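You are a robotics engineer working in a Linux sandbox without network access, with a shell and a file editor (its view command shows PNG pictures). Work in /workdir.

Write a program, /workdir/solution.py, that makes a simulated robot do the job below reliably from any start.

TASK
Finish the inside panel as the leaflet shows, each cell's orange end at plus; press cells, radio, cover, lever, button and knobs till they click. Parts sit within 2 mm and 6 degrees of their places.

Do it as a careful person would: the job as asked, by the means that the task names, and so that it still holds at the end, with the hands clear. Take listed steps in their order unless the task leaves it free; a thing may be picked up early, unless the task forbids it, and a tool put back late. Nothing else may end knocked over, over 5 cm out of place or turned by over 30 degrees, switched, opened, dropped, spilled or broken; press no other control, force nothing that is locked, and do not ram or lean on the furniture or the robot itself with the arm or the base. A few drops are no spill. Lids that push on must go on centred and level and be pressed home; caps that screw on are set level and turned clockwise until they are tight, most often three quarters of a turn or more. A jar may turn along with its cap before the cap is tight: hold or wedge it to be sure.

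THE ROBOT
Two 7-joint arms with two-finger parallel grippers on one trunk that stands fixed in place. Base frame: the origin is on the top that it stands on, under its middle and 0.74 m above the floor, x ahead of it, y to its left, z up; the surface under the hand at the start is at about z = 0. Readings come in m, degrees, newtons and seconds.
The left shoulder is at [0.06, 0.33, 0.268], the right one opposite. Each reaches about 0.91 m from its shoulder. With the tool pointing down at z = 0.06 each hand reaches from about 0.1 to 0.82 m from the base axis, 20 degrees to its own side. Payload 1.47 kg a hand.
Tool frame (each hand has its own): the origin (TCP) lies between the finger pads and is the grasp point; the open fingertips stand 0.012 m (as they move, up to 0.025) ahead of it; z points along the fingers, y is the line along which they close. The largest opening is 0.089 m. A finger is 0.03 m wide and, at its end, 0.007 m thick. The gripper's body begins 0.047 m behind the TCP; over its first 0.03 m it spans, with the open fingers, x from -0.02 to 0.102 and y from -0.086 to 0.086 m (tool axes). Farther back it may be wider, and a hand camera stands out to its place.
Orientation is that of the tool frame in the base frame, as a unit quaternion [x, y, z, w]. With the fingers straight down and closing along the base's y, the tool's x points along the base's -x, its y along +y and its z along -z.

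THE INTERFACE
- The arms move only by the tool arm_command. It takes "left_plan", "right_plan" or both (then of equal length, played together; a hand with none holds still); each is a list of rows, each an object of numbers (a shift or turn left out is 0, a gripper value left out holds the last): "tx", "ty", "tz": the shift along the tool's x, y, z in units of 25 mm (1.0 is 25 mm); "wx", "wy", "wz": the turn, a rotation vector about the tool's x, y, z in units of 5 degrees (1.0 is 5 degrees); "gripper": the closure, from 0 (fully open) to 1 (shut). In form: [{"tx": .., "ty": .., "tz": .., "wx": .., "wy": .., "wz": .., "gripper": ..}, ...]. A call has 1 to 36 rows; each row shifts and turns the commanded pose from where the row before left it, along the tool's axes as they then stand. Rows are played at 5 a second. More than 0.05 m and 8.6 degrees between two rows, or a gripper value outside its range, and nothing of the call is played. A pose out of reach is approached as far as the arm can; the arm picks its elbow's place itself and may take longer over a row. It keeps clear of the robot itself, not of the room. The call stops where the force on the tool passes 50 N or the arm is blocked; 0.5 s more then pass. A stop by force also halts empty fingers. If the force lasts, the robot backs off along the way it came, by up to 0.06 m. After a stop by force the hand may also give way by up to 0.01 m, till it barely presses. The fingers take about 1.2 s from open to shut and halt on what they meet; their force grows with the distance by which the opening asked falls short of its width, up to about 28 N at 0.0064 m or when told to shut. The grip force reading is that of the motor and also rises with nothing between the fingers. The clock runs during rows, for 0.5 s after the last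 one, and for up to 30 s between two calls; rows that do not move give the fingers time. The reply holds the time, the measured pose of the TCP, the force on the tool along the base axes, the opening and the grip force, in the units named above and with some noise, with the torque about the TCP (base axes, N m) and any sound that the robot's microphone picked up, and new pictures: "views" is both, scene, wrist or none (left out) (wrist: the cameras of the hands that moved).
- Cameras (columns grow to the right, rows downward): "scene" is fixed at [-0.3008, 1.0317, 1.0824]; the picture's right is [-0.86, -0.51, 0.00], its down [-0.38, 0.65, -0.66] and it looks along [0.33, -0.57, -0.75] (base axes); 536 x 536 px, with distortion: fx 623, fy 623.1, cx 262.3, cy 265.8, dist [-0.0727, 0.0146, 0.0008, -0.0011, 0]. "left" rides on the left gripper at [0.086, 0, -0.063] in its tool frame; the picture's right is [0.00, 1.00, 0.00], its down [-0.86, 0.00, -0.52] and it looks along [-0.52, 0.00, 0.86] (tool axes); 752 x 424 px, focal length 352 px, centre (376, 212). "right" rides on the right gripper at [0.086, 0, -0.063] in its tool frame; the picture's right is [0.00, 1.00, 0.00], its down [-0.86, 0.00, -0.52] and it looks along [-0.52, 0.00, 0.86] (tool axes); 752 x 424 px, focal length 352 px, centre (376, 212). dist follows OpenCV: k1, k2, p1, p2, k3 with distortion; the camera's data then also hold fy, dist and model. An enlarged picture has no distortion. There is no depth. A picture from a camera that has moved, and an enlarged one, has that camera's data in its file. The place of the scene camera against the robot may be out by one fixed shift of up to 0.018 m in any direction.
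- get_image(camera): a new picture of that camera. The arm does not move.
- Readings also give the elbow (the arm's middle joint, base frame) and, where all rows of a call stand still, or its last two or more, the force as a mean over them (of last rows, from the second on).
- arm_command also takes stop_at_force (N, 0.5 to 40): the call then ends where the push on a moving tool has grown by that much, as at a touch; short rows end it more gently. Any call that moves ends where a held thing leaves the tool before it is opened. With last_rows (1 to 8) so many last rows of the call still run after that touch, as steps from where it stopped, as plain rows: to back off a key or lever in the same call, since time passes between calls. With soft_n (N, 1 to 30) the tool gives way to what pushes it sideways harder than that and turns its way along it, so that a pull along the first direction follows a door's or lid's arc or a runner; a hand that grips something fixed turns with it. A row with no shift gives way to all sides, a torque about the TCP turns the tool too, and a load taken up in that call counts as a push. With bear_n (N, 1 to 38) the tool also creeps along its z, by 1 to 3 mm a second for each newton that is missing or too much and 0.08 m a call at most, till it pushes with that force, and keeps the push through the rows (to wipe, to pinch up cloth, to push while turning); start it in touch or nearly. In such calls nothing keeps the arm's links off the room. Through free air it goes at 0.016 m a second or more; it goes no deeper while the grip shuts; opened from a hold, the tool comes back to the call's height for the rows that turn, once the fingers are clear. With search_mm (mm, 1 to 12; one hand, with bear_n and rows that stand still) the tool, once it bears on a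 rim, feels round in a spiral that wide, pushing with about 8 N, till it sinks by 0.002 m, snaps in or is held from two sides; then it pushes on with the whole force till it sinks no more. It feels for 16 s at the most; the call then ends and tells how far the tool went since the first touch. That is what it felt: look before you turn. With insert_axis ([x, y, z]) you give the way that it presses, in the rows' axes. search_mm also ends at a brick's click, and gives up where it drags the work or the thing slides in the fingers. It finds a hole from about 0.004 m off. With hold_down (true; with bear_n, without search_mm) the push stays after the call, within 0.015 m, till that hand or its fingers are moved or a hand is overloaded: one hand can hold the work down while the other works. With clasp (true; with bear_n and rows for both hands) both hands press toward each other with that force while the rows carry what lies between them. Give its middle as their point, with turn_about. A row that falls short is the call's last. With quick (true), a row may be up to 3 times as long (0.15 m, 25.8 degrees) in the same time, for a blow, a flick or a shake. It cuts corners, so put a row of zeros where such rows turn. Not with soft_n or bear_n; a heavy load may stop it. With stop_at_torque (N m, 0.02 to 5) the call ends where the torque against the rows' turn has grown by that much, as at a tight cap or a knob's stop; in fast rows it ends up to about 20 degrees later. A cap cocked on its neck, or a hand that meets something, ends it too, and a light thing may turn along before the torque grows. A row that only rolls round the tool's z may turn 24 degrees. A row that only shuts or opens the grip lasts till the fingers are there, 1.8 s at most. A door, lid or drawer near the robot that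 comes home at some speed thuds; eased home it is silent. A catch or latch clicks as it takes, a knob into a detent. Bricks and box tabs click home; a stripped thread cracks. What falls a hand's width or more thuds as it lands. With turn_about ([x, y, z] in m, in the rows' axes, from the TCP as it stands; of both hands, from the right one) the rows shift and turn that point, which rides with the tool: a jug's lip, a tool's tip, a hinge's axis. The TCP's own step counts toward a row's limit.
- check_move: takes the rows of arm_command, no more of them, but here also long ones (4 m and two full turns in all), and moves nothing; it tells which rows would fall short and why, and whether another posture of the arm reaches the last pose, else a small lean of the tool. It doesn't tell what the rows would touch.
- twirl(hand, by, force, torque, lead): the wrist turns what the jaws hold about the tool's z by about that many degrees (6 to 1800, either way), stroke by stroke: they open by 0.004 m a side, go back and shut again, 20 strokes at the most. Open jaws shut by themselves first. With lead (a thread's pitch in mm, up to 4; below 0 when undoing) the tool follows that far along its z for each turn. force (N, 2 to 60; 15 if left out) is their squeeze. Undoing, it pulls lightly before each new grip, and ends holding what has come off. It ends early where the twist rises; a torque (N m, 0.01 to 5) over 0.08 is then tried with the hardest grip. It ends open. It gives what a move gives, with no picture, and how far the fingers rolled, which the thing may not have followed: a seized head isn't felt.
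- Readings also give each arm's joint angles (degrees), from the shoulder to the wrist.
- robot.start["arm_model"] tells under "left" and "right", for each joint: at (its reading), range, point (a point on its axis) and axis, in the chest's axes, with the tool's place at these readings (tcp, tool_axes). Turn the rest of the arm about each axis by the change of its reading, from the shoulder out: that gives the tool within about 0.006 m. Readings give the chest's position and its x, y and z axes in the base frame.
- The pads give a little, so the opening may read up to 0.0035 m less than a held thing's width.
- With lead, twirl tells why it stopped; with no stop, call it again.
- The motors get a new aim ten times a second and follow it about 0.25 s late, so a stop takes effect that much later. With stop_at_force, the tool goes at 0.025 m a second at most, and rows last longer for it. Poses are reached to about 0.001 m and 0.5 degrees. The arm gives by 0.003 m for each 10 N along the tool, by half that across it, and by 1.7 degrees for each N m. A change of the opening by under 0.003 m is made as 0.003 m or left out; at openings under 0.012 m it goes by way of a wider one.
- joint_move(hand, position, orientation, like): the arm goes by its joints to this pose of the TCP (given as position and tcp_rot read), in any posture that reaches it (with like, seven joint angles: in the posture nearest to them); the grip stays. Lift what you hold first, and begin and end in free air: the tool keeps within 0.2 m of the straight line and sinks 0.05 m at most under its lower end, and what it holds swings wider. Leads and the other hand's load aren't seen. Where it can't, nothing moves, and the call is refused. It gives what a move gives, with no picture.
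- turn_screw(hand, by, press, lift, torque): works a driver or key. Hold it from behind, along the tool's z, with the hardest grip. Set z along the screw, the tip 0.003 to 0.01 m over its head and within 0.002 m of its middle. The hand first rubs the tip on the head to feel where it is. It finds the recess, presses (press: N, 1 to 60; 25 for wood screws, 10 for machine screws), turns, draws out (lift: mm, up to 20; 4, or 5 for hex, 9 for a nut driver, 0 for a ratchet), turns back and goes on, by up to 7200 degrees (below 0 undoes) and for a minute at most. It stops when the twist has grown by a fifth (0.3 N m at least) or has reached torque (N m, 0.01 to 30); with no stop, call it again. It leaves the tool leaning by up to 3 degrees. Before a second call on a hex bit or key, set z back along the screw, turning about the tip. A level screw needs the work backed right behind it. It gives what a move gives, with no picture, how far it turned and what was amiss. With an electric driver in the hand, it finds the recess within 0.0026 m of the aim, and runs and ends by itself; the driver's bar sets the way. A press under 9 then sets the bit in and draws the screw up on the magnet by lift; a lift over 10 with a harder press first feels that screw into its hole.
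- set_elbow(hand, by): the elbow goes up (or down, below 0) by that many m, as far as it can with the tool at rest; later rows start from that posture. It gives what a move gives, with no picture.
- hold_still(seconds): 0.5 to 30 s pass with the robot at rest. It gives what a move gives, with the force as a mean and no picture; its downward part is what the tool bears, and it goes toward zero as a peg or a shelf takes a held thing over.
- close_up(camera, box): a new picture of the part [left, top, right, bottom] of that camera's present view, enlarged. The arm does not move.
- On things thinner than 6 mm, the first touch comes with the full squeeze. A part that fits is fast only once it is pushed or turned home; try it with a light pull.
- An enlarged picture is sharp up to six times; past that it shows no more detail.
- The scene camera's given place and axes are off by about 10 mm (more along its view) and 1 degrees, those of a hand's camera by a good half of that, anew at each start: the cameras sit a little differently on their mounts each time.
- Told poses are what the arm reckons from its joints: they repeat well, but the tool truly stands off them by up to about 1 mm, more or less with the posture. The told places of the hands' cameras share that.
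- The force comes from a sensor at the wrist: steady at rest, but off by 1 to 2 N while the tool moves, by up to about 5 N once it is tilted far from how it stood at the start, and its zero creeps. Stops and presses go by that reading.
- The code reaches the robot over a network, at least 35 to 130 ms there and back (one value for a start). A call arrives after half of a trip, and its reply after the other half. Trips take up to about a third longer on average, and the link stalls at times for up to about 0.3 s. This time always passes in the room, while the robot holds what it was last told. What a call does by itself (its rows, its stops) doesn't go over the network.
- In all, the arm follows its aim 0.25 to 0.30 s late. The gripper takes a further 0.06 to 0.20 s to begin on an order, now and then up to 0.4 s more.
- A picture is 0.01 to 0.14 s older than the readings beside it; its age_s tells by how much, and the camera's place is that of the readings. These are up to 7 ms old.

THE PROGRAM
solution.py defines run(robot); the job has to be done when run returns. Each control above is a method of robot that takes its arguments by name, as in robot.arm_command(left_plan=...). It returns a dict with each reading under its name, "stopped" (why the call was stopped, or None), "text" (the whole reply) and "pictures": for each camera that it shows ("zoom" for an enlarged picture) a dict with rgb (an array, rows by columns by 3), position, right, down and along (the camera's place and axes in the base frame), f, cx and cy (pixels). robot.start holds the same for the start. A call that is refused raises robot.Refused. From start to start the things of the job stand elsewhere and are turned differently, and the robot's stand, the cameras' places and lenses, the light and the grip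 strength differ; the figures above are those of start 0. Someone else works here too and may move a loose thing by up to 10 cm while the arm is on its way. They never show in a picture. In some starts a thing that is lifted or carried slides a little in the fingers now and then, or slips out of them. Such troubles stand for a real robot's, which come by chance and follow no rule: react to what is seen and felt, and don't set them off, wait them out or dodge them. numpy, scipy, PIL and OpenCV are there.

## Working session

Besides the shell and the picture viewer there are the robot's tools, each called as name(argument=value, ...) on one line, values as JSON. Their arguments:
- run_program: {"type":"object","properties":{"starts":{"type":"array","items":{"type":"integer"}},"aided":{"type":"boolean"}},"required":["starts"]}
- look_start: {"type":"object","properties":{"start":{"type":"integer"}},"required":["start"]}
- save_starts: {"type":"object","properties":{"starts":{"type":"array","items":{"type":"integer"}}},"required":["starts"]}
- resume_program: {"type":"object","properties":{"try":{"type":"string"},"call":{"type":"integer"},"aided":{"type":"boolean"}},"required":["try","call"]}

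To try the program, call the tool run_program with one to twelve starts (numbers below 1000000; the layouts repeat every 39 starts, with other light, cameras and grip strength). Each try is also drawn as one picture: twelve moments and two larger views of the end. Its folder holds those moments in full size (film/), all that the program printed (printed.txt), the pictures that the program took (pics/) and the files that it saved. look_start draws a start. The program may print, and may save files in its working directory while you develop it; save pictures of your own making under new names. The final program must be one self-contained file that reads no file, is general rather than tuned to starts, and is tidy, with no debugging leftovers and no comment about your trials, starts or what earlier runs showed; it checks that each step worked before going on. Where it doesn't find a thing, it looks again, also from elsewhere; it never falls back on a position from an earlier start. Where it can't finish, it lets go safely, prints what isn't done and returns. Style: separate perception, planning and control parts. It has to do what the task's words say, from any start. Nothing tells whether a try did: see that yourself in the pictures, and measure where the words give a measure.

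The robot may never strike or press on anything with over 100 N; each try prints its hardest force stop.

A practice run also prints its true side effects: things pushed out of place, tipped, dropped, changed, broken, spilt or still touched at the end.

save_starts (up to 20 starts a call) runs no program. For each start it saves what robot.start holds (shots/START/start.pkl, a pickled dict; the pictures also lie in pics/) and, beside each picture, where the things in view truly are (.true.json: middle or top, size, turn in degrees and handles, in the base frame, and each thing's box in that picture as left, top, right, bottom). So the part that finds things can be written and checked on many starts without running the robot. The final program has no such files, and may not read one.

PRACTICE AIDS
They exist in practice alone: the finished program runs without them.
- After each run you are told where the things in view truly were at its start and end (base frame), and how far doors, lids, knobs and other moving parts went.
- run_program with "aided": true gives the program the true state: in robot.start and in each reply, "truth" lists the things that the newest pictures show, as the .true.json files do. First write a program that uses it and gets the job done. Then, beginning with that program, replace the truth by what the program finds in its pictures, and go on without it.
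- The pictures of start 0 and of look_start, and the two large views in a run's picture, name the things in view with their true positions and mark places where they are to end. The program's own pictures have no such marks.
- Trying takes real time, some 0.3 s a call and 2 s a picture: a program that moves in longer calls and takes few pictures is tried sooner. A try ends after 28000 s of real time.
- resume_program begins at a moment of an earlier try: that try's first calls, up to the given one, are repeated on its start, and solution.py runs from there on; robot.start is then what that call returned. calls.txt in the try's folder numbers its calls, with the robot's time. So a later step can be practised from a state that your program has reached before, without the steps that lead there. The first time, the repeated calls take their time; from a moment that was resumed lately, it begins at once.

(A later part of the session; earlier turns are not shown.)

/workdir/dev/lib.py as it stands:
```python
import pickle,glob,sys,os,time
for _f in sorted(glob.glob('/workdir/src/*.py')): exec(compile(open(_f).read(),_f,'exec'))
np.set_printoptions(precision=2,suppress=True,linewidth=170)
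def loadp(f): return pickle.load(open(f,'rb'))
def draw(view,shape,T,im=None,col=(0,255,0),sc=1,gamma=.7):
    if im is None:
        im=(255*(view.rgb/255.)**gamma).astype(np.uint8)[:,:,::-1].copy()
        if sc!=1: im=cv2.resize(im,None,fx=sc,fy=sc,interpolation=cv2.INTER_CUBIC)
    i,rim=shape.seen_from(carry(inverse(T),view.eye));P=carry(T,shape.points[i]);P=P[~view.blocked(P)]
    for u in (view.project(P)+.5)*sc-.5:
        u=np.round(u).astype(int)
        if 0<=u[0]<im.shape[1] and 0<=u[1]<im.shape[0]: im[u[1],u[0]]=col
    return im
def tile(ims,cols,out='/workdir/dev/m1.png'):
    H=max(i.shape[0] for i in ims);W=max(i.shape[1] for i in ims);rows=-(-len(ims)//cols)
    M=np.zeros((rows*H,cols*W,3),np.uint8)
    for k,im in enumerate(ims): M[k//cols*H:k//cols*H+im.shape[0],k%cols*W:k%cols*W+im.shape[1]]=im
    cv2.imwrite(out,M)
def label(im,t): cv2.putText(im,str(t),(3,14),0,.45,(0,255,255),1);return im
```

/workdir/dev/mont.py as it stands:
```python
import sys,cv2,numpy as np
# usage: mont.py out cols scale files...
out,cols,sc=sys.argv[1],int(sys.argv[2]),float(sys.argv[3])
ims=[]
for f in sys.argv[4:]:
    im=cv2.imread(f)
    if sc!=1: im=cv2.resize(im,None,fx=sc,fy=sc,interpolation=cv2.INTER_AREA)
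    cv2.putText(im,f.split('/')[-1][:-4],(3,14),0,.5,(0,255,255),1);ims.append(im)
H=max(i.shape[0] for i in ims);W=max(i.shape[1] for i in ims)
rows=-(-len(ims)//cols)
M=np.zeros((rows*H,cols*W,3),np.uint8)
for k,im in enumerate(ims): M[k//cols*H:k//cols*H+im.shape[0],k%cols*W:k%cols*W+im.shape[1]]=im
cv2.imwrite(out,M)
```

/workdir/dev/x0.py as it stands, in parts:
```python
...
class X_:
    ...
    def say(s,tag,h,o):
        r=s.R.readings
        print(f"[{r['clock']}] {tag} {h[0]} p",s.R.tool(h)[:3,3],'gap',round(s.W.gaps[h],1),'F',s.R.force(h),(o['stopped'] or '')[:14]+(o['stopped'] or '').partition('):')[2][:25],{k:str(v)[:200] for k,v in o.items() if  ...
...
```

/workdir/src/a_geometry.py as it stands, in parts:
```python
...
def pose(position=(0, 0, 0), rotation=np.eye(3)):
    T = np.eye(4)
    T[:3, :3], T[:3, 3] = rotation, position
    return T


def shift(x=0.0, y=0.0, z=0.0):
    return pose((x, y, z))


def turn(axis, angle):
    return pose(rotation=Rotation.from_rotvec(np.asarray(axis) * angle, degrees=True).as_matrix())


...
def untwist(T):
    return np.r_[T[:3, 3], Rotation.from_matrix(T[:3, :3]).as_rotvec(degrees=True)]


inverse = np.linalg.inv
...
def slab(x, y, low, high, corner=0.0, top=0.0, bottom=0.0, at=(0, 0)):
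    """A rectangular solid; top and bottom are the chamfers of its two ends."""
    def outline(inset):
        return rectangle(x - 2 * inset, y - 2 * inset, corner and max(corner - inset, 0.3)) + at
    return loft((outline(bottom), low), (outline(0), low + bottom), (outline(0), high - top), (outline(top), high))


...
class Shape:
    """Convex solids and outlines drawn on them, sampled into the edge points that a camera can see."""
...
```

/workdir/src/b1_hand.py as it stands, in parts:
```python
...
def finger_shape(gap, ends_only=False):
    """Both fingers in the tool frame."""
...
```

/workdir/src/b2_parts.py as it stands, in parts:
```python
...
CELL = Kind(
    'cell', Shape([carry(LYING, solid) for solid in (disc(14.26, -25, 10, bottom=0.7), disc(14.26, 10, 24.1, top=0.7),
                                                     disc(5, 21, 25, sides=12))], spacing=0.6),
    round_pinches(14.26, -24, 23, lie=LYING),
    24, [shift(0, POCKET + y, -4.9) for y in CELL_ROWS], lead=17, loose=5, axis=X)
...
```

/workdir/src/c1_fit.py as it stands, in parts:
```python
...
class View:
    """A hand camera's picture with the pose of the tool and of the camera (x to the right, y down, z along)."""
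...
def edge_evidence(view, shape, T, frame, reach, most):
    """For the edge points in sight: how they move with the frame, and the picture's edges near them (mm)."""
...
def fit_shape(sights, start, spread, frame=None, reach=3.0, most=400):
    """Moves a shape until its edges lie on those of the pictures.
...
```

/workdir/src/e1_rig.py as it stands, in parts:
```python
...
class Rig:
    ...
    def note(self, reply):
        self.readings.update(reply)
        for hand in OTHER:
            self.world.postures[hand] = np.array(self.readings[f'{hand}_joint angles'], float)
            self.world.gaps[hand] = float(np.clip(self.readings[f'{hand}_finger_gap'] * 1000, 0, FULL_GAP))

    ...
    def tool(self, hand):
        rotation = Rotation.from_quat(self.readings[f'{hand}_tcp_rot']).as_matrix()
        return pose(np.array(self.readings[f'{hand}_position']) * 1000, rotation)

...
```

resume_program(try="013_start0", call=56)

```text
start 0: the program ran to its end; ended at 248 s after 98 calls; force stops 0; side effects: inside cell0 on the floor; inside cell3 on the floor; picture: runs/015_start0/film.png
truly, at the start (base frame, m): cell carrier middle [0.352, 0.03, 0.011], turned -75.0 degrees; return spring cassette middle [0.327, 0.156, 0.009], turned 177.0 degrees; lever spindle middle [0.092, 0.589, 0.025], turned -96.0 degrees; radio module middle [0.373, 0.336, 0.005], turned 11.0 degrees; alkaline cell middle [0.097, -0.002, 0.012], turned -83.0 degrees; alkaline cell middle [0.103, -0.05, 0.012], turned 97.0 degrees; alkaline cell middle [0.109, -0.097, 0.012], turned 97.0 degrees; alkaline cell middle [0.114, -0.145, 0.012], turned -83.0 degrees; cell cover middle [0.474, -0.198, 0.009], turned 94.0 degrees; paddle lever middle [0.371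, 0.569, 0.01], turned 160.0 degrees; lever button middle [0.025, 0.247, 0.007], turned 122.0 degrees; thumb turn knob middle [0.341, 0.437, 0.013], turned -135.0 degrees; privacy turn knob middle [0.299, 0.25, 0.013], turned 165.0 degrees; inside panel leaflet middle [0.547, 0.148, 0.133], turned -95.0 degrees; inside panel housing middle [0.22, 0.2, 0.022], turned -90.0 degrees; lever parts board middle [0.118, 0.511, 0.013], turned -96.0 degrees
truly, at the end (base frame, m): cell carrier middle [0.22, 0.09, 0.031], turned -90.0 degrees; return spring cassette middle [0.327, 0.156, 0.009], turned 177.0 degrees; lever spindle middle [0.092, 0.589, 0.025], turned -96.0 degrees; radio module middle [0.22, 0.16, 0.032], turned -90.0 degrees; alkaline cell middle [0.401, -0.17, -0.733], turned -43.0 degrees; alkaline cell middle [0.491, -0.398, 0.007], turned 149.0 degrees; alkaline cell middle [0.103, -0.116, 0.012], turned 96.0 degrees; alkaline cell middle [-1.063, -0.245, -0.733], turned 163.0 degrees; cell cover middle [0.474, -0.198, 0.009], turned 94.0 degrees; paddle lever middle [0.371, 0.569, 0.01], turned 160.0 degrees; lever button middle [0.025, 0.247, 0.007], turned 122.0 degrees; thumb turn knob middle [0.341, 0.437, 0.013], turned -135.0 degrees; privacy turn knob middle [0.299, 0.25, 0.013], turned 165.0 degrees; inside panel housing middle [0.22, 0.2, 0.022], turned -90.0 degrees; cell board middle [0.115, -0.166, 0.005], turned 96.0 degrees; inside panel leaflet middle [0.547, 0.148, 0.133], turned -95.0 degrees
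.39 -120.9     7.08] tip 14.85 gap 0.0 F [-0.5  0.2  0.3]  
   probe [   0.39 -120.9     6.08] tip 13.85 gap 0.0 F [-0.4  0.2  0.3]  
   probe [   0.5  -120.9     4.98] tip 12.75 gap 0.0 F [-0.4  0.   0.3]  
   probe [   0.6  -120.7     3.88] tip 11.65 gap 0.0 F [-0.3  0.   0.3]  
   probe [   0.5  -120.6     3.08] tip 10.85 gap 0.0 F [-0.3  0.1  0.6]  
   eased [-0.3  0.1  0.5] [   0.5  -120.7     3.08]
[200.2] gap 18.3 l p [220.1  79.4  71.4] gap 18.0 F [0.  0.  0.2]  
[201.7] slide err [-0.41 -0.09  0.29 -0.   -0.   -0.  ] l p [219.7  79.5 126.1] gap 18.0 F [-0.2 -0.2  0.2]  
[203.3] gap 0.0 l p [219.8  79.4 125.9] gap 0.0 F [-0.2 -0.1  0.3]  
[205.1] slide err [ 0.11  0.15 -0.01 -0.   -0.11 -0.  ] l p [220.8  79.   70.8] gap 0.0 F [-0.3  0.   0.3]  
   probe  tip 10.15 gap 0.0 F [-0.1  0.  -0.1]  
   probe  tip 9.05 gap 0.0 F [ 0.1  0.3 -0.1]  
   probe  tip 8.15 gap 0.0 F [0.  0.3 0.2]  
   probe  tip 7.05 gap 0.0 F [0.  0.2 0.1]  
   probe  tip 5.75 gap 0.0 F [-0.1 -0.3  0.3]  
   probe  tip 5.05 gap 0.0 F [-0.4  0.   0.2]  
   probe  tip 3.95 gap 0.0 F [-0.5 -0.1  0.2]  
   probe  tip 2.85 gap 0.0 F [-0.3  0.2  0. ]  
   probe  tip 1.75 gap 0.0 F [-0.2  0.   0. ]  
   probe  tip 0.65 gap 0.0 F [-0.6 -0.1  0. ]  
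   probe  tip -0.15 gap 0.0 F [-0.5 -0.1  0.3]  
   probe  tip -1.35 gap 0.0 F [-0.4 -0.2  0. ]  
   probe  tip -2.25 gap 0.0 F [-0.3 -0.3  0.4]  
   probe  tip -3.25 gap 0.0 F [-0.3  0.   0.3]  
   probe  tip -4.55 gap 0.0 F [-0.3  0.1  0.1]  
   probe  tip -4.45 gap 0.0 F [-0.2 -0.1  0.2]  
   probe  tip -5.65 gap 0.0 F [-0.2 -0.2  0.3]  
   probe  tip -6.75 gap 0.0 F [-0.2 -0.3  0.4]  
   probe  tip -7.95 gap 0.0 F [-0.1 -0.4  0.3]  
   probe  tip -9.05 gap 0.0 F [0.  0.  0.4]  
   probe  tip -10.05 gap 0.0 F [-0.4  0.   0.3]  
   probe  tip -10.85 gap 0.0 F [-0.3 -0.1  0.3]  
   probe  tip -11.85 gap 0.0 F [-0.4  0.   0.5]  
   probe  tip -12.25 gap 0.0 F [0.1 0.3 2.6]  
   probe  tip -12.35 gap 0.0 F [0.1 0.6 3.4]  
   probe  tip -12.55 gap 0.0 F [-0.1  2.4  7.6]  
   probe  tip -12.65 gap 0.0 F [0.4 2.3 8.5]  
   probe  tip -12.75 gap 0.0 F [-1.9  1.3  9.7]  
   probe  tip -12.85 gap 0.0 F [-0.9  3.  13.6]  
   probe  tip -12.95 gap 0.0 F [-0.7  6.  19.8]  
   eased [0.2 0.4 2.4] 
[245.7] slide err [-0.22 -0.29  0.4  -0.11  0.12 -0.  ] l p [221.1  79.6 106.9] gap 0.0 F [-0.6 -0.2  0.5]  
[247.3] gap 60.0 l p [221.1  79.5 106.7] gap 59.6 F [-0.3 -0.1  0.2]  
   fit v09_cells moved [ 0.13 -0.31 -0.27  0.   -0.58  0.06] support 0.44 0.46
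```

```bash
cd /workdir; grep -v "probe" runs/015_start0/printed.txt | cut -c1-220; ls runs/015_start0; python3 dev/mont.py dev/m1.png 2 1 runs/015_start0/v01*.png runs/015_start0/v02*.png runs/015_start0/v05*.png runs/015_start0/v06*.png
```

```text
TAKE cell left cost 6.3 w 14.26 [ -0.5    0.    19.47 180.     0.     0.  ]
[126.3] gap 28.3 l p [ 113.7 -145.3   91.3] gap 28.0 F [0.  0.1 0.1]  
   fit v01_pre_cell moved [ 0.17  0.01  0.14  0.06  0.09 -0.07] support 0.82 0.84
[128.2] slide err [ 0.32 -0.32 -0.39 -0.16 -0.26  0.16] l p [ 114.  -144.7   44. ] gap 28.0 F [ 0.1 -0.1 -0.1]  
[129.7] slide err [-0.75  0.36 -0.19  0.05  0.21  0.28] l p [ 113.  -145.5   31.8] gap 28.0 F [-0.2 -0.1  0.4]  
[130.9] gap 0.0 l p [ 113.1 -145.5   32. ] gap 21.2 F [-0.4  0.7  1.3]  
[132.4] lift err [ 0.24 -0.37  0.4  -0.23 -0.01 -0.  ] l p [ 113.3 -145.1   86.6] gap 21.2 F [ 0.1  0.3 -1.7]  
   fit v02_in_cell moved [ 0.29  0.64 -0.09 -0.01 -0.22 -0.08] support 0.81 0.85
[136.2] slide err [-0.73  0.43  0.15  0.06  0.01  0.03] l p [217.9  99.3  80.6] gap 20.8 F [ 0.  -0.1 -1.6]  
   fit v03_hover_cell moved [ 0.04 -0.02  0.07 -0.06 -0.1  -0.06] support 0.8 0.83
   fit v03_hover_cell moved [ 0.34  1.17 -0.45 -0.05  0.06 -0.01] support 0.56 0.45
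[138.3] slide err [ 0.92  1.4  -4.48  0.39  0.28 -0.15] l p [219.9  99.5  73.8] gap 21.2 F [-2.1 -0.8  6.5]  
[139.3] slide err [ 1.12  1.5  -3.98 -0.53  0.51 -0.26] l p [220.1  99.4  73.3] gap 21.2 F [-2.6  1.7 16.5]  
[140.4] slide err [ 0.14  0.06 -7.3   0.12 -0.11 -0.11] l p [220.2  99.4  73.6] gap 21.2 F [-0.5  0.5  0.5] stopped in row the force on the tool ch 
   eased [ 0.9 -2.1 11. ] [   3.52 -103.69   18.29]
[163.9] gap 18.3 l p [222.3  96.5  73. ] gap 20.8 F [0.  0.4 0.7]  
[165.3] slide err [-2.43 -3.5   5.89 -0.57 -0.   -0.12] l p [219.9 100.  122.1] gap 20.8 F [-0.2  0.  -2. ]  
TAKE cell left cost 5.8 w 14.26 [ -0.5    0.    19.47 180.     0.     0.  ]
[172.7] gap 28.3 l p [109.2 -96.7  91.5] gap 28.4 F [0.  0.2 0.4]  
   fit v05_pre_cell moved [ 2.23 -2.21 -0.05  0.03 -0.04 -1.22] support 0.31 0.39
[174.7] slide err [-0.07  0.1  -0.38 -0.04  0.19  0.05] l p [107.1 -94.9  43.8] gap 28.4 F [0.1 0.2 0.7]  {'heard': 'thud, thud, thud, thud'}
[175.9] slide err [ -0.31  -1.53 -12.48   0.2    0.09   0.16] l p [107.5 -96.5  43.9] gap 28.4 F [-0.2 -0.2  2.1] stopped in row the force on the tool ch 
[177.4] gap 0.0 l p [107.2 -95.6  42.5] gap 0.0 F [-0.1 -0.1  0.4]  
[178.8] lift err [ 0.45  0.54 -0.6   0.11  0.01  0.  ] l p [106.7 -95.1  98.1] gap 0.0 F [-0.2  0.1  0.2]  
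   fit v06_in_cell moved [ 0.99  0.57 -0.3   0.14 -1.61  2.38] support 0.2 0.2
[187.1] slide err [-0.39 -0.08 -0.31 -0.05  0.37 -0.03] l p [218.9  79.5  92. ] gap 0.0 F [-0.3 -0.3  0.5]  
   fit v07_hover_cell moved [-0.98 -0.1  -1.23  0.04  2.47 -0.57] support 0.38 0.39
   fit v07_hover_cell moved [ 0.83 -0.1   0.79  0.03  0.11 -0.06] support 0.75 0.72
[188.9] slide err [-0.13 -0.08  0.22  0.25 -0.27  0.38] l p [219.5  79.5  82.4] gap 0.0 F [0.1 0.4 0.4]  
[190.0] slide err [-0.24 -0.28  0.22 -0.2   0.08 -0.08] l p [219.4  79.7  82.4] gap 0.0 F [0.1 0.2 0.1]  
[191.4] slide err [ 0.81  0.17 -0.09  0.11 -0.12  0.  ] l p [220.2  79.5  75.5] gap 0.0 F [-0.4  0.2  0.3]  
   eased [-0.3  0.1  0.5] [   0.5  -120.7     3.08]
[200.2] gap 18.3 l p [220.1  79.4  71.4] gap 18.0 F [0.  0.  0.2]  
[201.7] slide err [-0.41 -0.09  0.29 -0.   -0.   -0.  ] l p [219.7  79.5 126.1] gap 18.0 F [-0.2 -0.2  0.2]  
[203.3] gap 0.0 l p [219.8  79.4 125.9] gap 0.0 F [-0.2 -0.1  0.3]  
[205.1] slide err [ 0.11  0.15 -0.01 -0.   -0.11 -0.  ] l p [220.8  79.   70.8] gap 0.0 F [-0.3  0.   0.3]  
   eased [0.2 0.4 2.4] 
[245.7] slide err [-0.22 -0.29  0.4  -0.11  0.12 -0.  ] l p [221.1  79.6 106.9] gap 0.0 F [-0.6 -0.2  0.5]  
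[247.3] gap 60.0 l p [221.1  79.5 106.7] gap 59.6 F [-0.3 -0.1  0.2]  
   fit v09_cells moved [ 0.13 -0.31 -0.27  0.   -0.58  0.06] support 0.44 0.46
calls.txt
film
film.png
pics
printed.txt
solution.py
v01_pre_cell.pkl
v01_pre_cell.png
v02_in_cell.pkl
v02_in_cell.png
v03_hover_cell.pkl
v03_hover_cell.png
v04_after_cell.pkl
v04_after_cell.png
v05_pre_cell.pkl
v05_pre_cell.png
v06_in_cell.pkl
v06_in_cell.png
v07_hover_cell.pkl
v07_hover_cell.png
v08_after_cell.pkl
v08_after_cell.png
v09_cells.pkl
v09_cells.png
```

View /workdir/runs/015_start0/film.png

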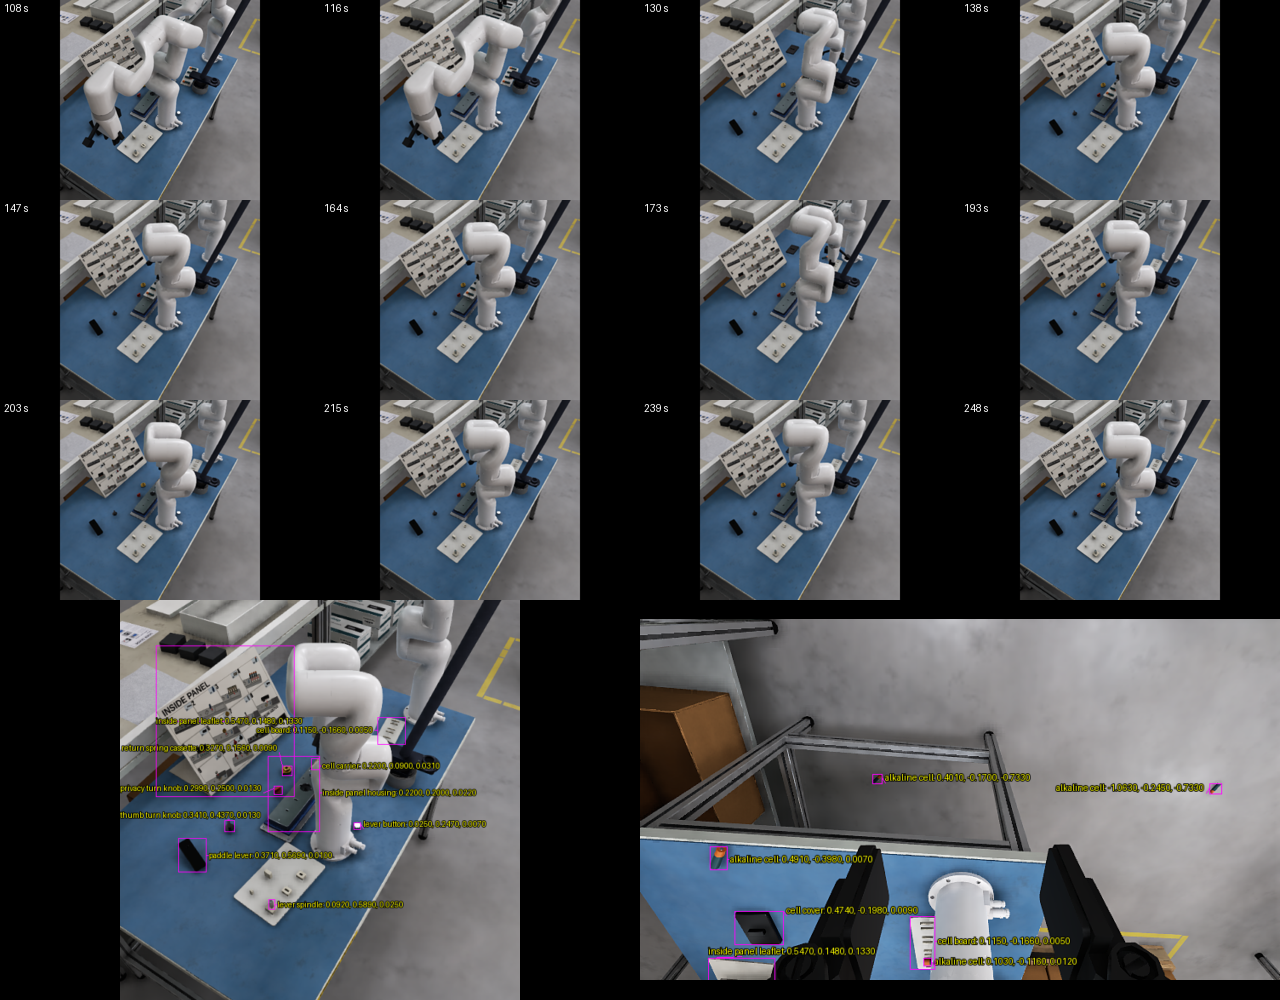

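View /workdir/dev/m1.png

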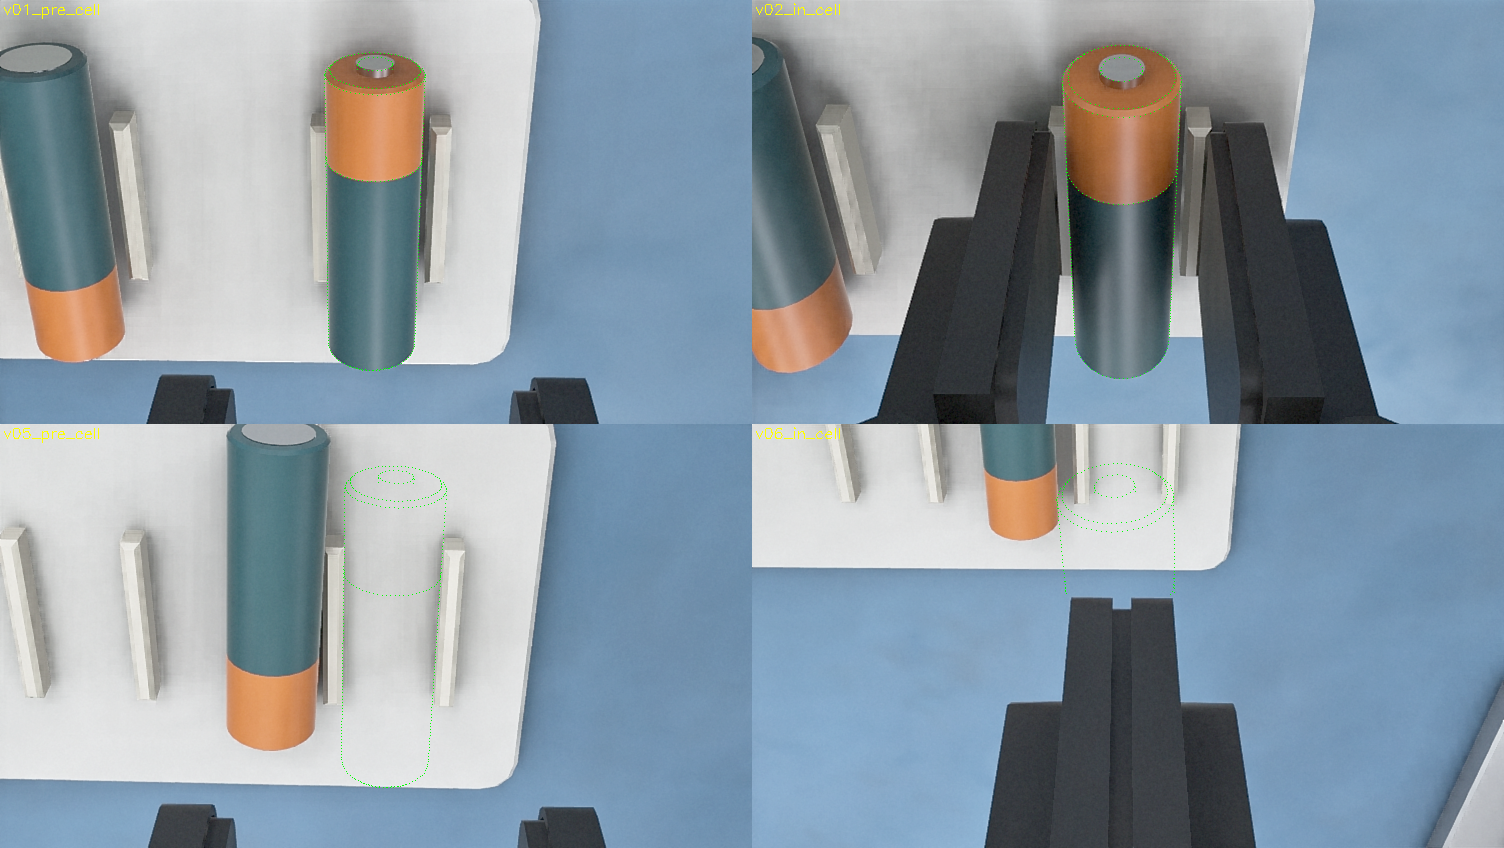

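```bash
cd /workdir; cat dev/param.py; cat dev/ortho.py; cat dev/mont.py
```

```text
exec(open('/workdir/dev/lib.py').read())
MT={h:twist(np.r_[x[:3]*1000,np.degrees(x[3:])]) for h,x in loadp('/workdir/dev/mount0.pkl').items()}
def slab(x,y,lo,hi,c=0,top=0,bot=0,at=(0,0)):
    o=lambda d:rectangle(x-2*d,y-2*d,max(c-d,.3) if c else 0)+at
    return loft((o(bot),lo),(o(0),lo+bot),(o(0),hi-top),(o(top),hi))
def disc(d,lo,hi,top=0,bot=0,n=24):
    return loft((circle(d-2*bot,n),lo),(circle(d,n),lo+bot),(circle(d,n),hi-top),(circle(d-2*top,n),hi))
def mk(o,z): return (at_height(o,z),Z)
def knob(p): return Shape([slab(p['bl'],p['bw'],0,p['z0']+.5,0,0,p['bc']),disc(p['d'],p['z0'],p['z1'],p['c'],p['c0']),slab(p['fl'],p['fw'],p['z1']-.5,p['h'],p['fr'],p['fc'])],spacing=.5)
def button(p): return Shape([disc(p['sd'],0,p['z0']+.5,0,.6,16),disc(p['d'],p['z0'],p['z1'],p['c'],p['c0'])],spacing=.5)
def cass(p): return Shape([disc(p['d'],0,p['z0'],p['c0'],.5),slab(p['tl'],p['tw'],0,p['z0']),disc(p['bd'],p['z0']-.5,p['z1'],p['c'])],[mk(rectangle(p['ho'],p['ho']),p['z1']),mk(rectangle(p['hi'],p['hi']),p['z1']-p['hc'])],spacing=.5)
def lever(p): return Shape([disc(p['hd'],0,p['z0']+.5,0,p['hc']),slab(p['w'],p['l'],p['z0'],31,p['r'],p['c'],p['c0'],(0,p['e']-p['l']/2))],[mk(circle(p['ho'],12),31),mk(circle(p['hi'],12),30)],spacing=.7)
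def cover(p): return Shape([slab(p['w'],p['l'],0,p['z0'],p['r'],p['c']),slab(p['hl'],p['hw'],p['z0']-.5,p['z1'],p['hr'],p['hc'])],spacing=.8)
def radio(p): return Shape([slab(p['w'],p['t'],0,p['h'],0,p['c0'],p['c'])],spacing=.5)
def spindle(p): return Shape([slab(p['w'],p['w'],0,40,0,p['c'],p['c']),slab(p['hw'],p['hw'],0,p['hz'],p['hr'],p['hc'])],spacing=.5)
def carrier(p):
    s=[slab(p['w'],p['l'],0,p['z0'],0,0,.8)]+[slab(p['t'],p['l'],p['z0']-.2,p['h'],0,p['c'],0,(k*(p['w']-p['t'])/2,0)) for k in(1,-1)]
    m=[]
    for k in(-1.5,-.5,.5,1.5):
        s+=[slab(p['rl'],p['rt'],p['z0']-.2,p['rh'],0,p['rc'],0,(0,k*p['p']+j*(p['ch']+p['rt'])/2)) for j in(1,-1)]
        m+=[mk(rectangle(p['mw'],p['ml'])+(-p['mx'],k*p['p']),p['z0']+.3)]
    return Shape(s,m,spacing=.8)
def cell(p):
    T=turn(Y,90)
    return Shape([carry(T,disc(p['d'],-p['a'],p['o'],0,p['c'])),carry(T,disc(p['d'],p['o'],p['b'],p['c'])),carry(T,disc(p['nd'],p['b']-3,p['n'],0,0,12))],spacing=.6)
def housing(p):
    m=[]
    def hole(x,y,at,c):return [mk(rectangle(x+2*c,y+2*c)+(0,at),0),mk(rectangle(x,y)+(0,at),-c)]
    m+=hole(p['pw'],p['pl'],p['py'],p['c'])+hole(p['rw'],p['rl'],p['ry'],p['c'])+hole(p['tw'],p['tl'],p['ty'],p['c'])+hole(p['vw'],p['tl'],p['vy'],p['c'])
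    for c,z in((p['c'],0),(0,-p['c'])):
        ring=carry(turn(Z,11.25),at_height(circle(p['cd']+2*c,16),0))[:,:2];w=p['nw']/2+c;l=p['nl']/2+c
        up=ring[:8].copy();up[0,1]=w;up[7,1]=w
        half=np.r_[[[l,w]],up,[[-l,w]]]
        m.append(mk(np.r_[half,-half]+(0,p['cy']),z))
    for x,y in((p['sx'],p['sy']),(-p['sx'],p['sy']),(0,p['s2'])): m.append(mk(circle(p['sd'],12)+(x,y),.5))
    m.append(mk(circle(5,12)+(p['dx'],p['dy']),0))
    return Shape([slab(p['w'],335,-26,0,p['r'],p['oc'],0,(0,p['oy']))],m,spacing=.8)
A='runs/005_start0/';B='runs/008_start0/'
def P(x,y,yaw,z=0):return shift(x,y,z)@turn(Z,yaw+90)
CASES=dict(
 thumb=(knob,dict(bl=12,bw=4,bc=.6,z0=9,z1=14,d=27,c=1,c0=1,fl=27,fw=8.3,fr=2,fc=1,h=26),P(341,437,-135),'left',[A+'thumb_*',B+'thumb_*'],['d']),
 red=(knob,dict(bl=8,bw=4,bc=.6,z0=9,z1=13,d=23,c=.9,c0=.6,fl=22,fw=8.2,fr=2,fc=1,h=26),P(299,250,165),'right',[A+'red_*',(B+'red_*','left')],['bl','d']),
 button=(button,dict(sd=7.6,z0=6.5,z1=14.5,d=20,c=1.5,c0=.6),P(25,247,0),'right',[B+'button*'],['d']),
 cass=(cass,dict(d=32,z0=10,c0=.2,tl=40,tw=6,bd=22,z1=18,c=1,ho=10.4,hi=8.4,hc=1),P(327,156,177),'right',[A+'cass*',B+'cass*'],['d']),
 lever=(lever,dict(hd=24,hc=.8,z0=22,w=35,l=94,r=6,c=1,c0=1,e=22,ho=10.4,hi=8.4),P(371,569,160,1)@turn(X,20)@shift(0,25,-15.5)@shift(0,0,10),'left',[A+'lever*',B+'lever*'],['l']),
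 cover=(cover,dict(w=66,l=100,z0=9,r=6,c=1,hl=32,hw=12,z1=18,hr=2,hc=.8),P(474,-198,94),'right',[A+'cover*',B+'cover*'],['l']),
 radio=(radio,dict(w=28,t=10,h=25,c=.8,c0=.1),shift(373,336,5)@turn(Z,11+90)@turn(X,-90)@shift(0,0,-12.5),'left',[A+'radio*'],['w']),
 spindle=(spindle,dict(w=8,c=1,hw=26,hz=13,hr=2,hc=.5),P(92,589,-96,5),'left',[A+'spindle*',B+'spindle*'],[]),
 carrier=(carrier,dict(w=58,l=90,z0=3,t=3,h=20.5,c=.6,rl=24,rt=3,rh=8.5,rc=.7,p=21.5,ch=14.8,mw=3,ml=6.6,mx=18),P(352,30,-75),'right',[A+'carrier*',B+'carrier*'],['l']),
 cell=(cell,dict(d=14.2,a=25,o=10,b=24,c=.7,nd=5,n=25.2),P(97,-2,-83,12),'right',[A+'cell*'],['a']),
 housing=(housing,dict(pw=58.4,pl=90.4,py=-110,c=1,rw=28.2,rl=10.2,ry=-40,tw=12.3,tl=4.3,ty=68,vw=8.3,vy=115.5,cd=33,nw=6.4,nl=40.4,cy=12,sx=26,sy=-54,s2=157.5,sd=5,dx=26,dy=-18,w=70,r=8,oc=1,oy=0),shift(220,200,34),'right',[A+'hous*'],['py']),
)
def views(pats,h):
    out=[]
    for p in pats:
        hh=h
        if isinstance(p,tuple):p,hh=p
        out+=[View(loadp(f)['pic'],MT[hh]) for f in sorted(glob.glob(p+'.pkl'))]
    return out
def refine(name,rounds=4):
    fn,p,T,h,pats,fixed=CASES[name];V=views(pats,h);p=dict(p);S=fn(p)
    F=fit_shape([(v,S) for v in V],T,[2,2,4 if name=='lever' else 1,3,3,3],frame=T@shift(*S.middle),reach=6)
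    Ts=[F.pose]*len(V)
    keys=[k for k in p if k not in fixed]
    def merit(S,sg):
        tot=0;n=0
        for v,T in zip(V,Ts):
            e=edge_evidence(v,S,T,T,1.2,900)
            if e: tot+=(e[2]*np.exp(-.5*(e[1]/np.hypot(sg,.5*e[3])[:,None])**2)).max(1).mean();n+=1
        return tot/n
    for r in range(rounds):
        Ts=[fit_shape([(v,S)],T,[1,1,1,.25,.25,.25],frame=T@shift(*S.middle),reach=2.5 if r==0 else .8).pose for v,T in zip(V,Ts)]
        for k in keys:
            st=[.5,.25,.12,.06][r];sg=[.25,.15,.1,.08][r]
            c=[p[k]+d*st for d in(0,-1,1,-2,2) if p[k]+d*st>0 or p[k]<=0]
            m=[merit(fn({**p,k:x}),sg) for x in c];m[0]+=.0015
            p[k]=c[int(np.argmax(m))]
        S=fn(p)
    print(name,{k:round(v,2) for k,v in p.items()},round(merit(S,.1),2));print('   ',[untwist(T)[:3].round(1).tolist() for T in Ts],untwist(F.pose))
    return [label(draw(v,S,T,gamma=.55),name) for v,T in zip(V,Ts)]
if __name__=='__main__':
    for n in sys.argv[1:]:
        ims=refine(n);pickle.dump(ims,open(f'dev/fit_{n}.pkl','wb'))
def ortho(view,T,xs,ys,sc=3,gamma=.7,grid=10):
    """picture of the plane z=0 of T; right=+x, up=+y"""
    u=np.arange(xs[0],xs[1],1/sc);w=np.arange(ys[1],ys[0],-1/sc)
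    P=np.stack([*np.meshgrid(u,w),np.zeros((len(w),len(u)))],-1)
    im=View.sample(view.rgb,view.project(carry(T,P.reshape(-1,3))).reshape(len(w),len(u),2))
    im=(255*(im/255.)**gamma).astype(np.uint8)[:,:,::-1].copy();o=im.copy()
    if grid:
        for x in range(int(np.ceil(xs[0]/grid))*grid,int(xs[1]),grid):
            c=int((x-xs[0])*sc);cv2.line(o,(c,0),(c,len(w)),(0,255,0) if x%(5*grid) else (0,0,255),1)
            if x%(2*grid)==0: cv2.putText(im,str(x),(c+1,12),0,.38,(0,255,255),1)
        for y in range(int(np.ceil(ys[0]/grid))*grid,int(ys[1]),grid):
            c=int((ys[1]-y)*sc);cv2.line(o,(0,c),(len(u),c),(0,255,0) if y%(5*grid) else (0,0,255),1)
            if y%(2*grid)==0: cv2.putText(im,str(y),(1,c-1),0,.38,(0,255,255),1)
    return cv2.addWeighted(im,.78,o,.22,0)
import sys,cv2,numpy as np
# usage: mont.py out cols scale files...
out,cols,sc=sys.argv[1],int(sys.argv[2]),float(sys.argv[3])
ims=[]
for f in sys.argv[4:]:
    im=cv2.imread(f)
    if sc!=1: im=cv2.resize(im,None,fx=sc,fy=sc,interpolation=cv2.INTER_AREA)
    cv2.putText(im,f.split('/')[-1][:-4],(3,14),0,.5,(0,255,255),1);ims.append(im)
H=max(i.shape[0] for i in ims);W=max(i.shape[1] for i in ims)
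rows=-(-len(ims)//cols)
M=np.zeros((rows*H,cols*W,3),np.uint8)
for k,im in enumerate(ims): M[k//cols*H:k//cols*H+im.shape[0],k%cols*W:k%cols*W+im.shape[1]]=im
cv2.imwrite(out,M)
```

```bash
cd /workdir; cat >> dev/lib.py <<'E'
def vload(f):
    d=loadp(f if f.endswith('pkl') else glob.glob(f+'*.pkl')[0]);v=View.__new__(View)
    v.tool,v.pose,v.focal,v.centre,v.rgb=d['tool'],d['pose'],d['focal'],d['centre'],d['rgb'];v.size=np.array(v.rgb.shape[1::-1])
    v.tone=255*(v.rgb.astype(np.float32)/255)**.7;v.hand=d['hand'];v.readings=d['readings']
    v.blockers=[(finger_shape(round(1000*d['readings'][v.hand+'_finger_gap'])),v.tool)];return v
def refine(fn,p,V,Ts,fixed=(),rounds=4,spread=(1,1,1,.25,.25,.25),first=2.5):
    p=dict(p);S=fn(p);keys=[k for k in p if k not in fixed]
    def merit(S,sg):
        tot=0;n=0
        for v,T in zip(V,Ts):
            e=edge_evidence(v,S,T,T,1.2,900)
            if e: tot+=(e[2]*np.exp(-.5*(e[1]/np.hypot(sg,.5*e[3])[:,None])**2)).max(1).mean();n+=1
        return tot/n
    for r in range(rounds):
        Ts=[fit_shape([(v,S)],T,spread,frame=T@shift(*S.middle),reach=first if r==0 else .8).pose for v,T in zip(V,Ts)]
        for k in keys:
            st=[.5,.25,.12,.06][r];sg=[.25,.15,.1,.08][r]
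            c=[p[k]+d*st for d in((0,-1,1,-2,2)+((-3,3,-4,4,-6,6) if r==0 else ())) if p[k]+d*st>0 or p[k]<=0]
            m=[merit(fn({**p,k:x}),sg) for x in c];m[0]+=.0015
            p[k]=c[int(np.argmax(m))]
        S=fn(p)
    print({k:round(v,2) for k,v in p.items()},round(merit(S,.1),2));print('   ',[untwist(T).round(1).tolist() for T in Ts])
    return [draw(v,S,T,gamma=.55) for v,T in zip(V,Ts)]
E
cat > dev/t1.py <<'E'
exec(open('/workdir/dev/lib.py').read())
def board(p):
    return Shape([slab(p['w'],p['l'],0,p['z'],corner=p['r'],top=p['c'])]+[slab(p['rl'],p['rw'],p['z']-.2,p['rh'],top=p['rc'],at=(0,48*k+s*p['ry'])) for k in(-1.5,-.5,.5,1.5) for s in(1,-1)],spacing=.7)
V=[vload('runs/015_start0/v01'),vload('runs/015_start0/v02'),vload('runs/015_start0/v05')]
T0=shift(105.6,-73.5,0)@turn(Z,7)
cell=shift(114.3,-145,12.13)@turn(Z,7)
dz=V[1].tool@inverse(shift(113.1,-145.5,32)@pose(rotation=V[1].tool[:3,:3]))
V[0].blockers+=[(CELL.shape,cell),(CELL.shape,cell@shift(0,48,0))]
V[1].blockers+=[(CELL.shape,dz@cell),(CELL.shape,dz@cell@shift(0,48,0))]
ims=refine(board,dict(w=70,l=190,z=5,r=5,c=.6,rl=26,rw=3,rh=10.5,rc=.7,ry=9),V[:2],[T0,dz@T0],fixed=['z'],spread=(1,1,.3,.25,.25,.5))
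tile(ims,2)
E
OMP_NUM_THREADS=1 python3 dev/t1.py
```

```text
{'w': 70.0, 'l': 190.0, 'z': 5, 'r': 6.0, 'c': 0.72, 'rl': 28.0, 'rw': 3.06, 'rh': 10.5, 'rc': 0.82, 'ry': 9.0} 0.79
    [[105.4, -74.5, -0.4, -0.1, 0.4, 7.0], [105.9, -73.6, 54.0, -0.3, 0.3, 6.8]]
```

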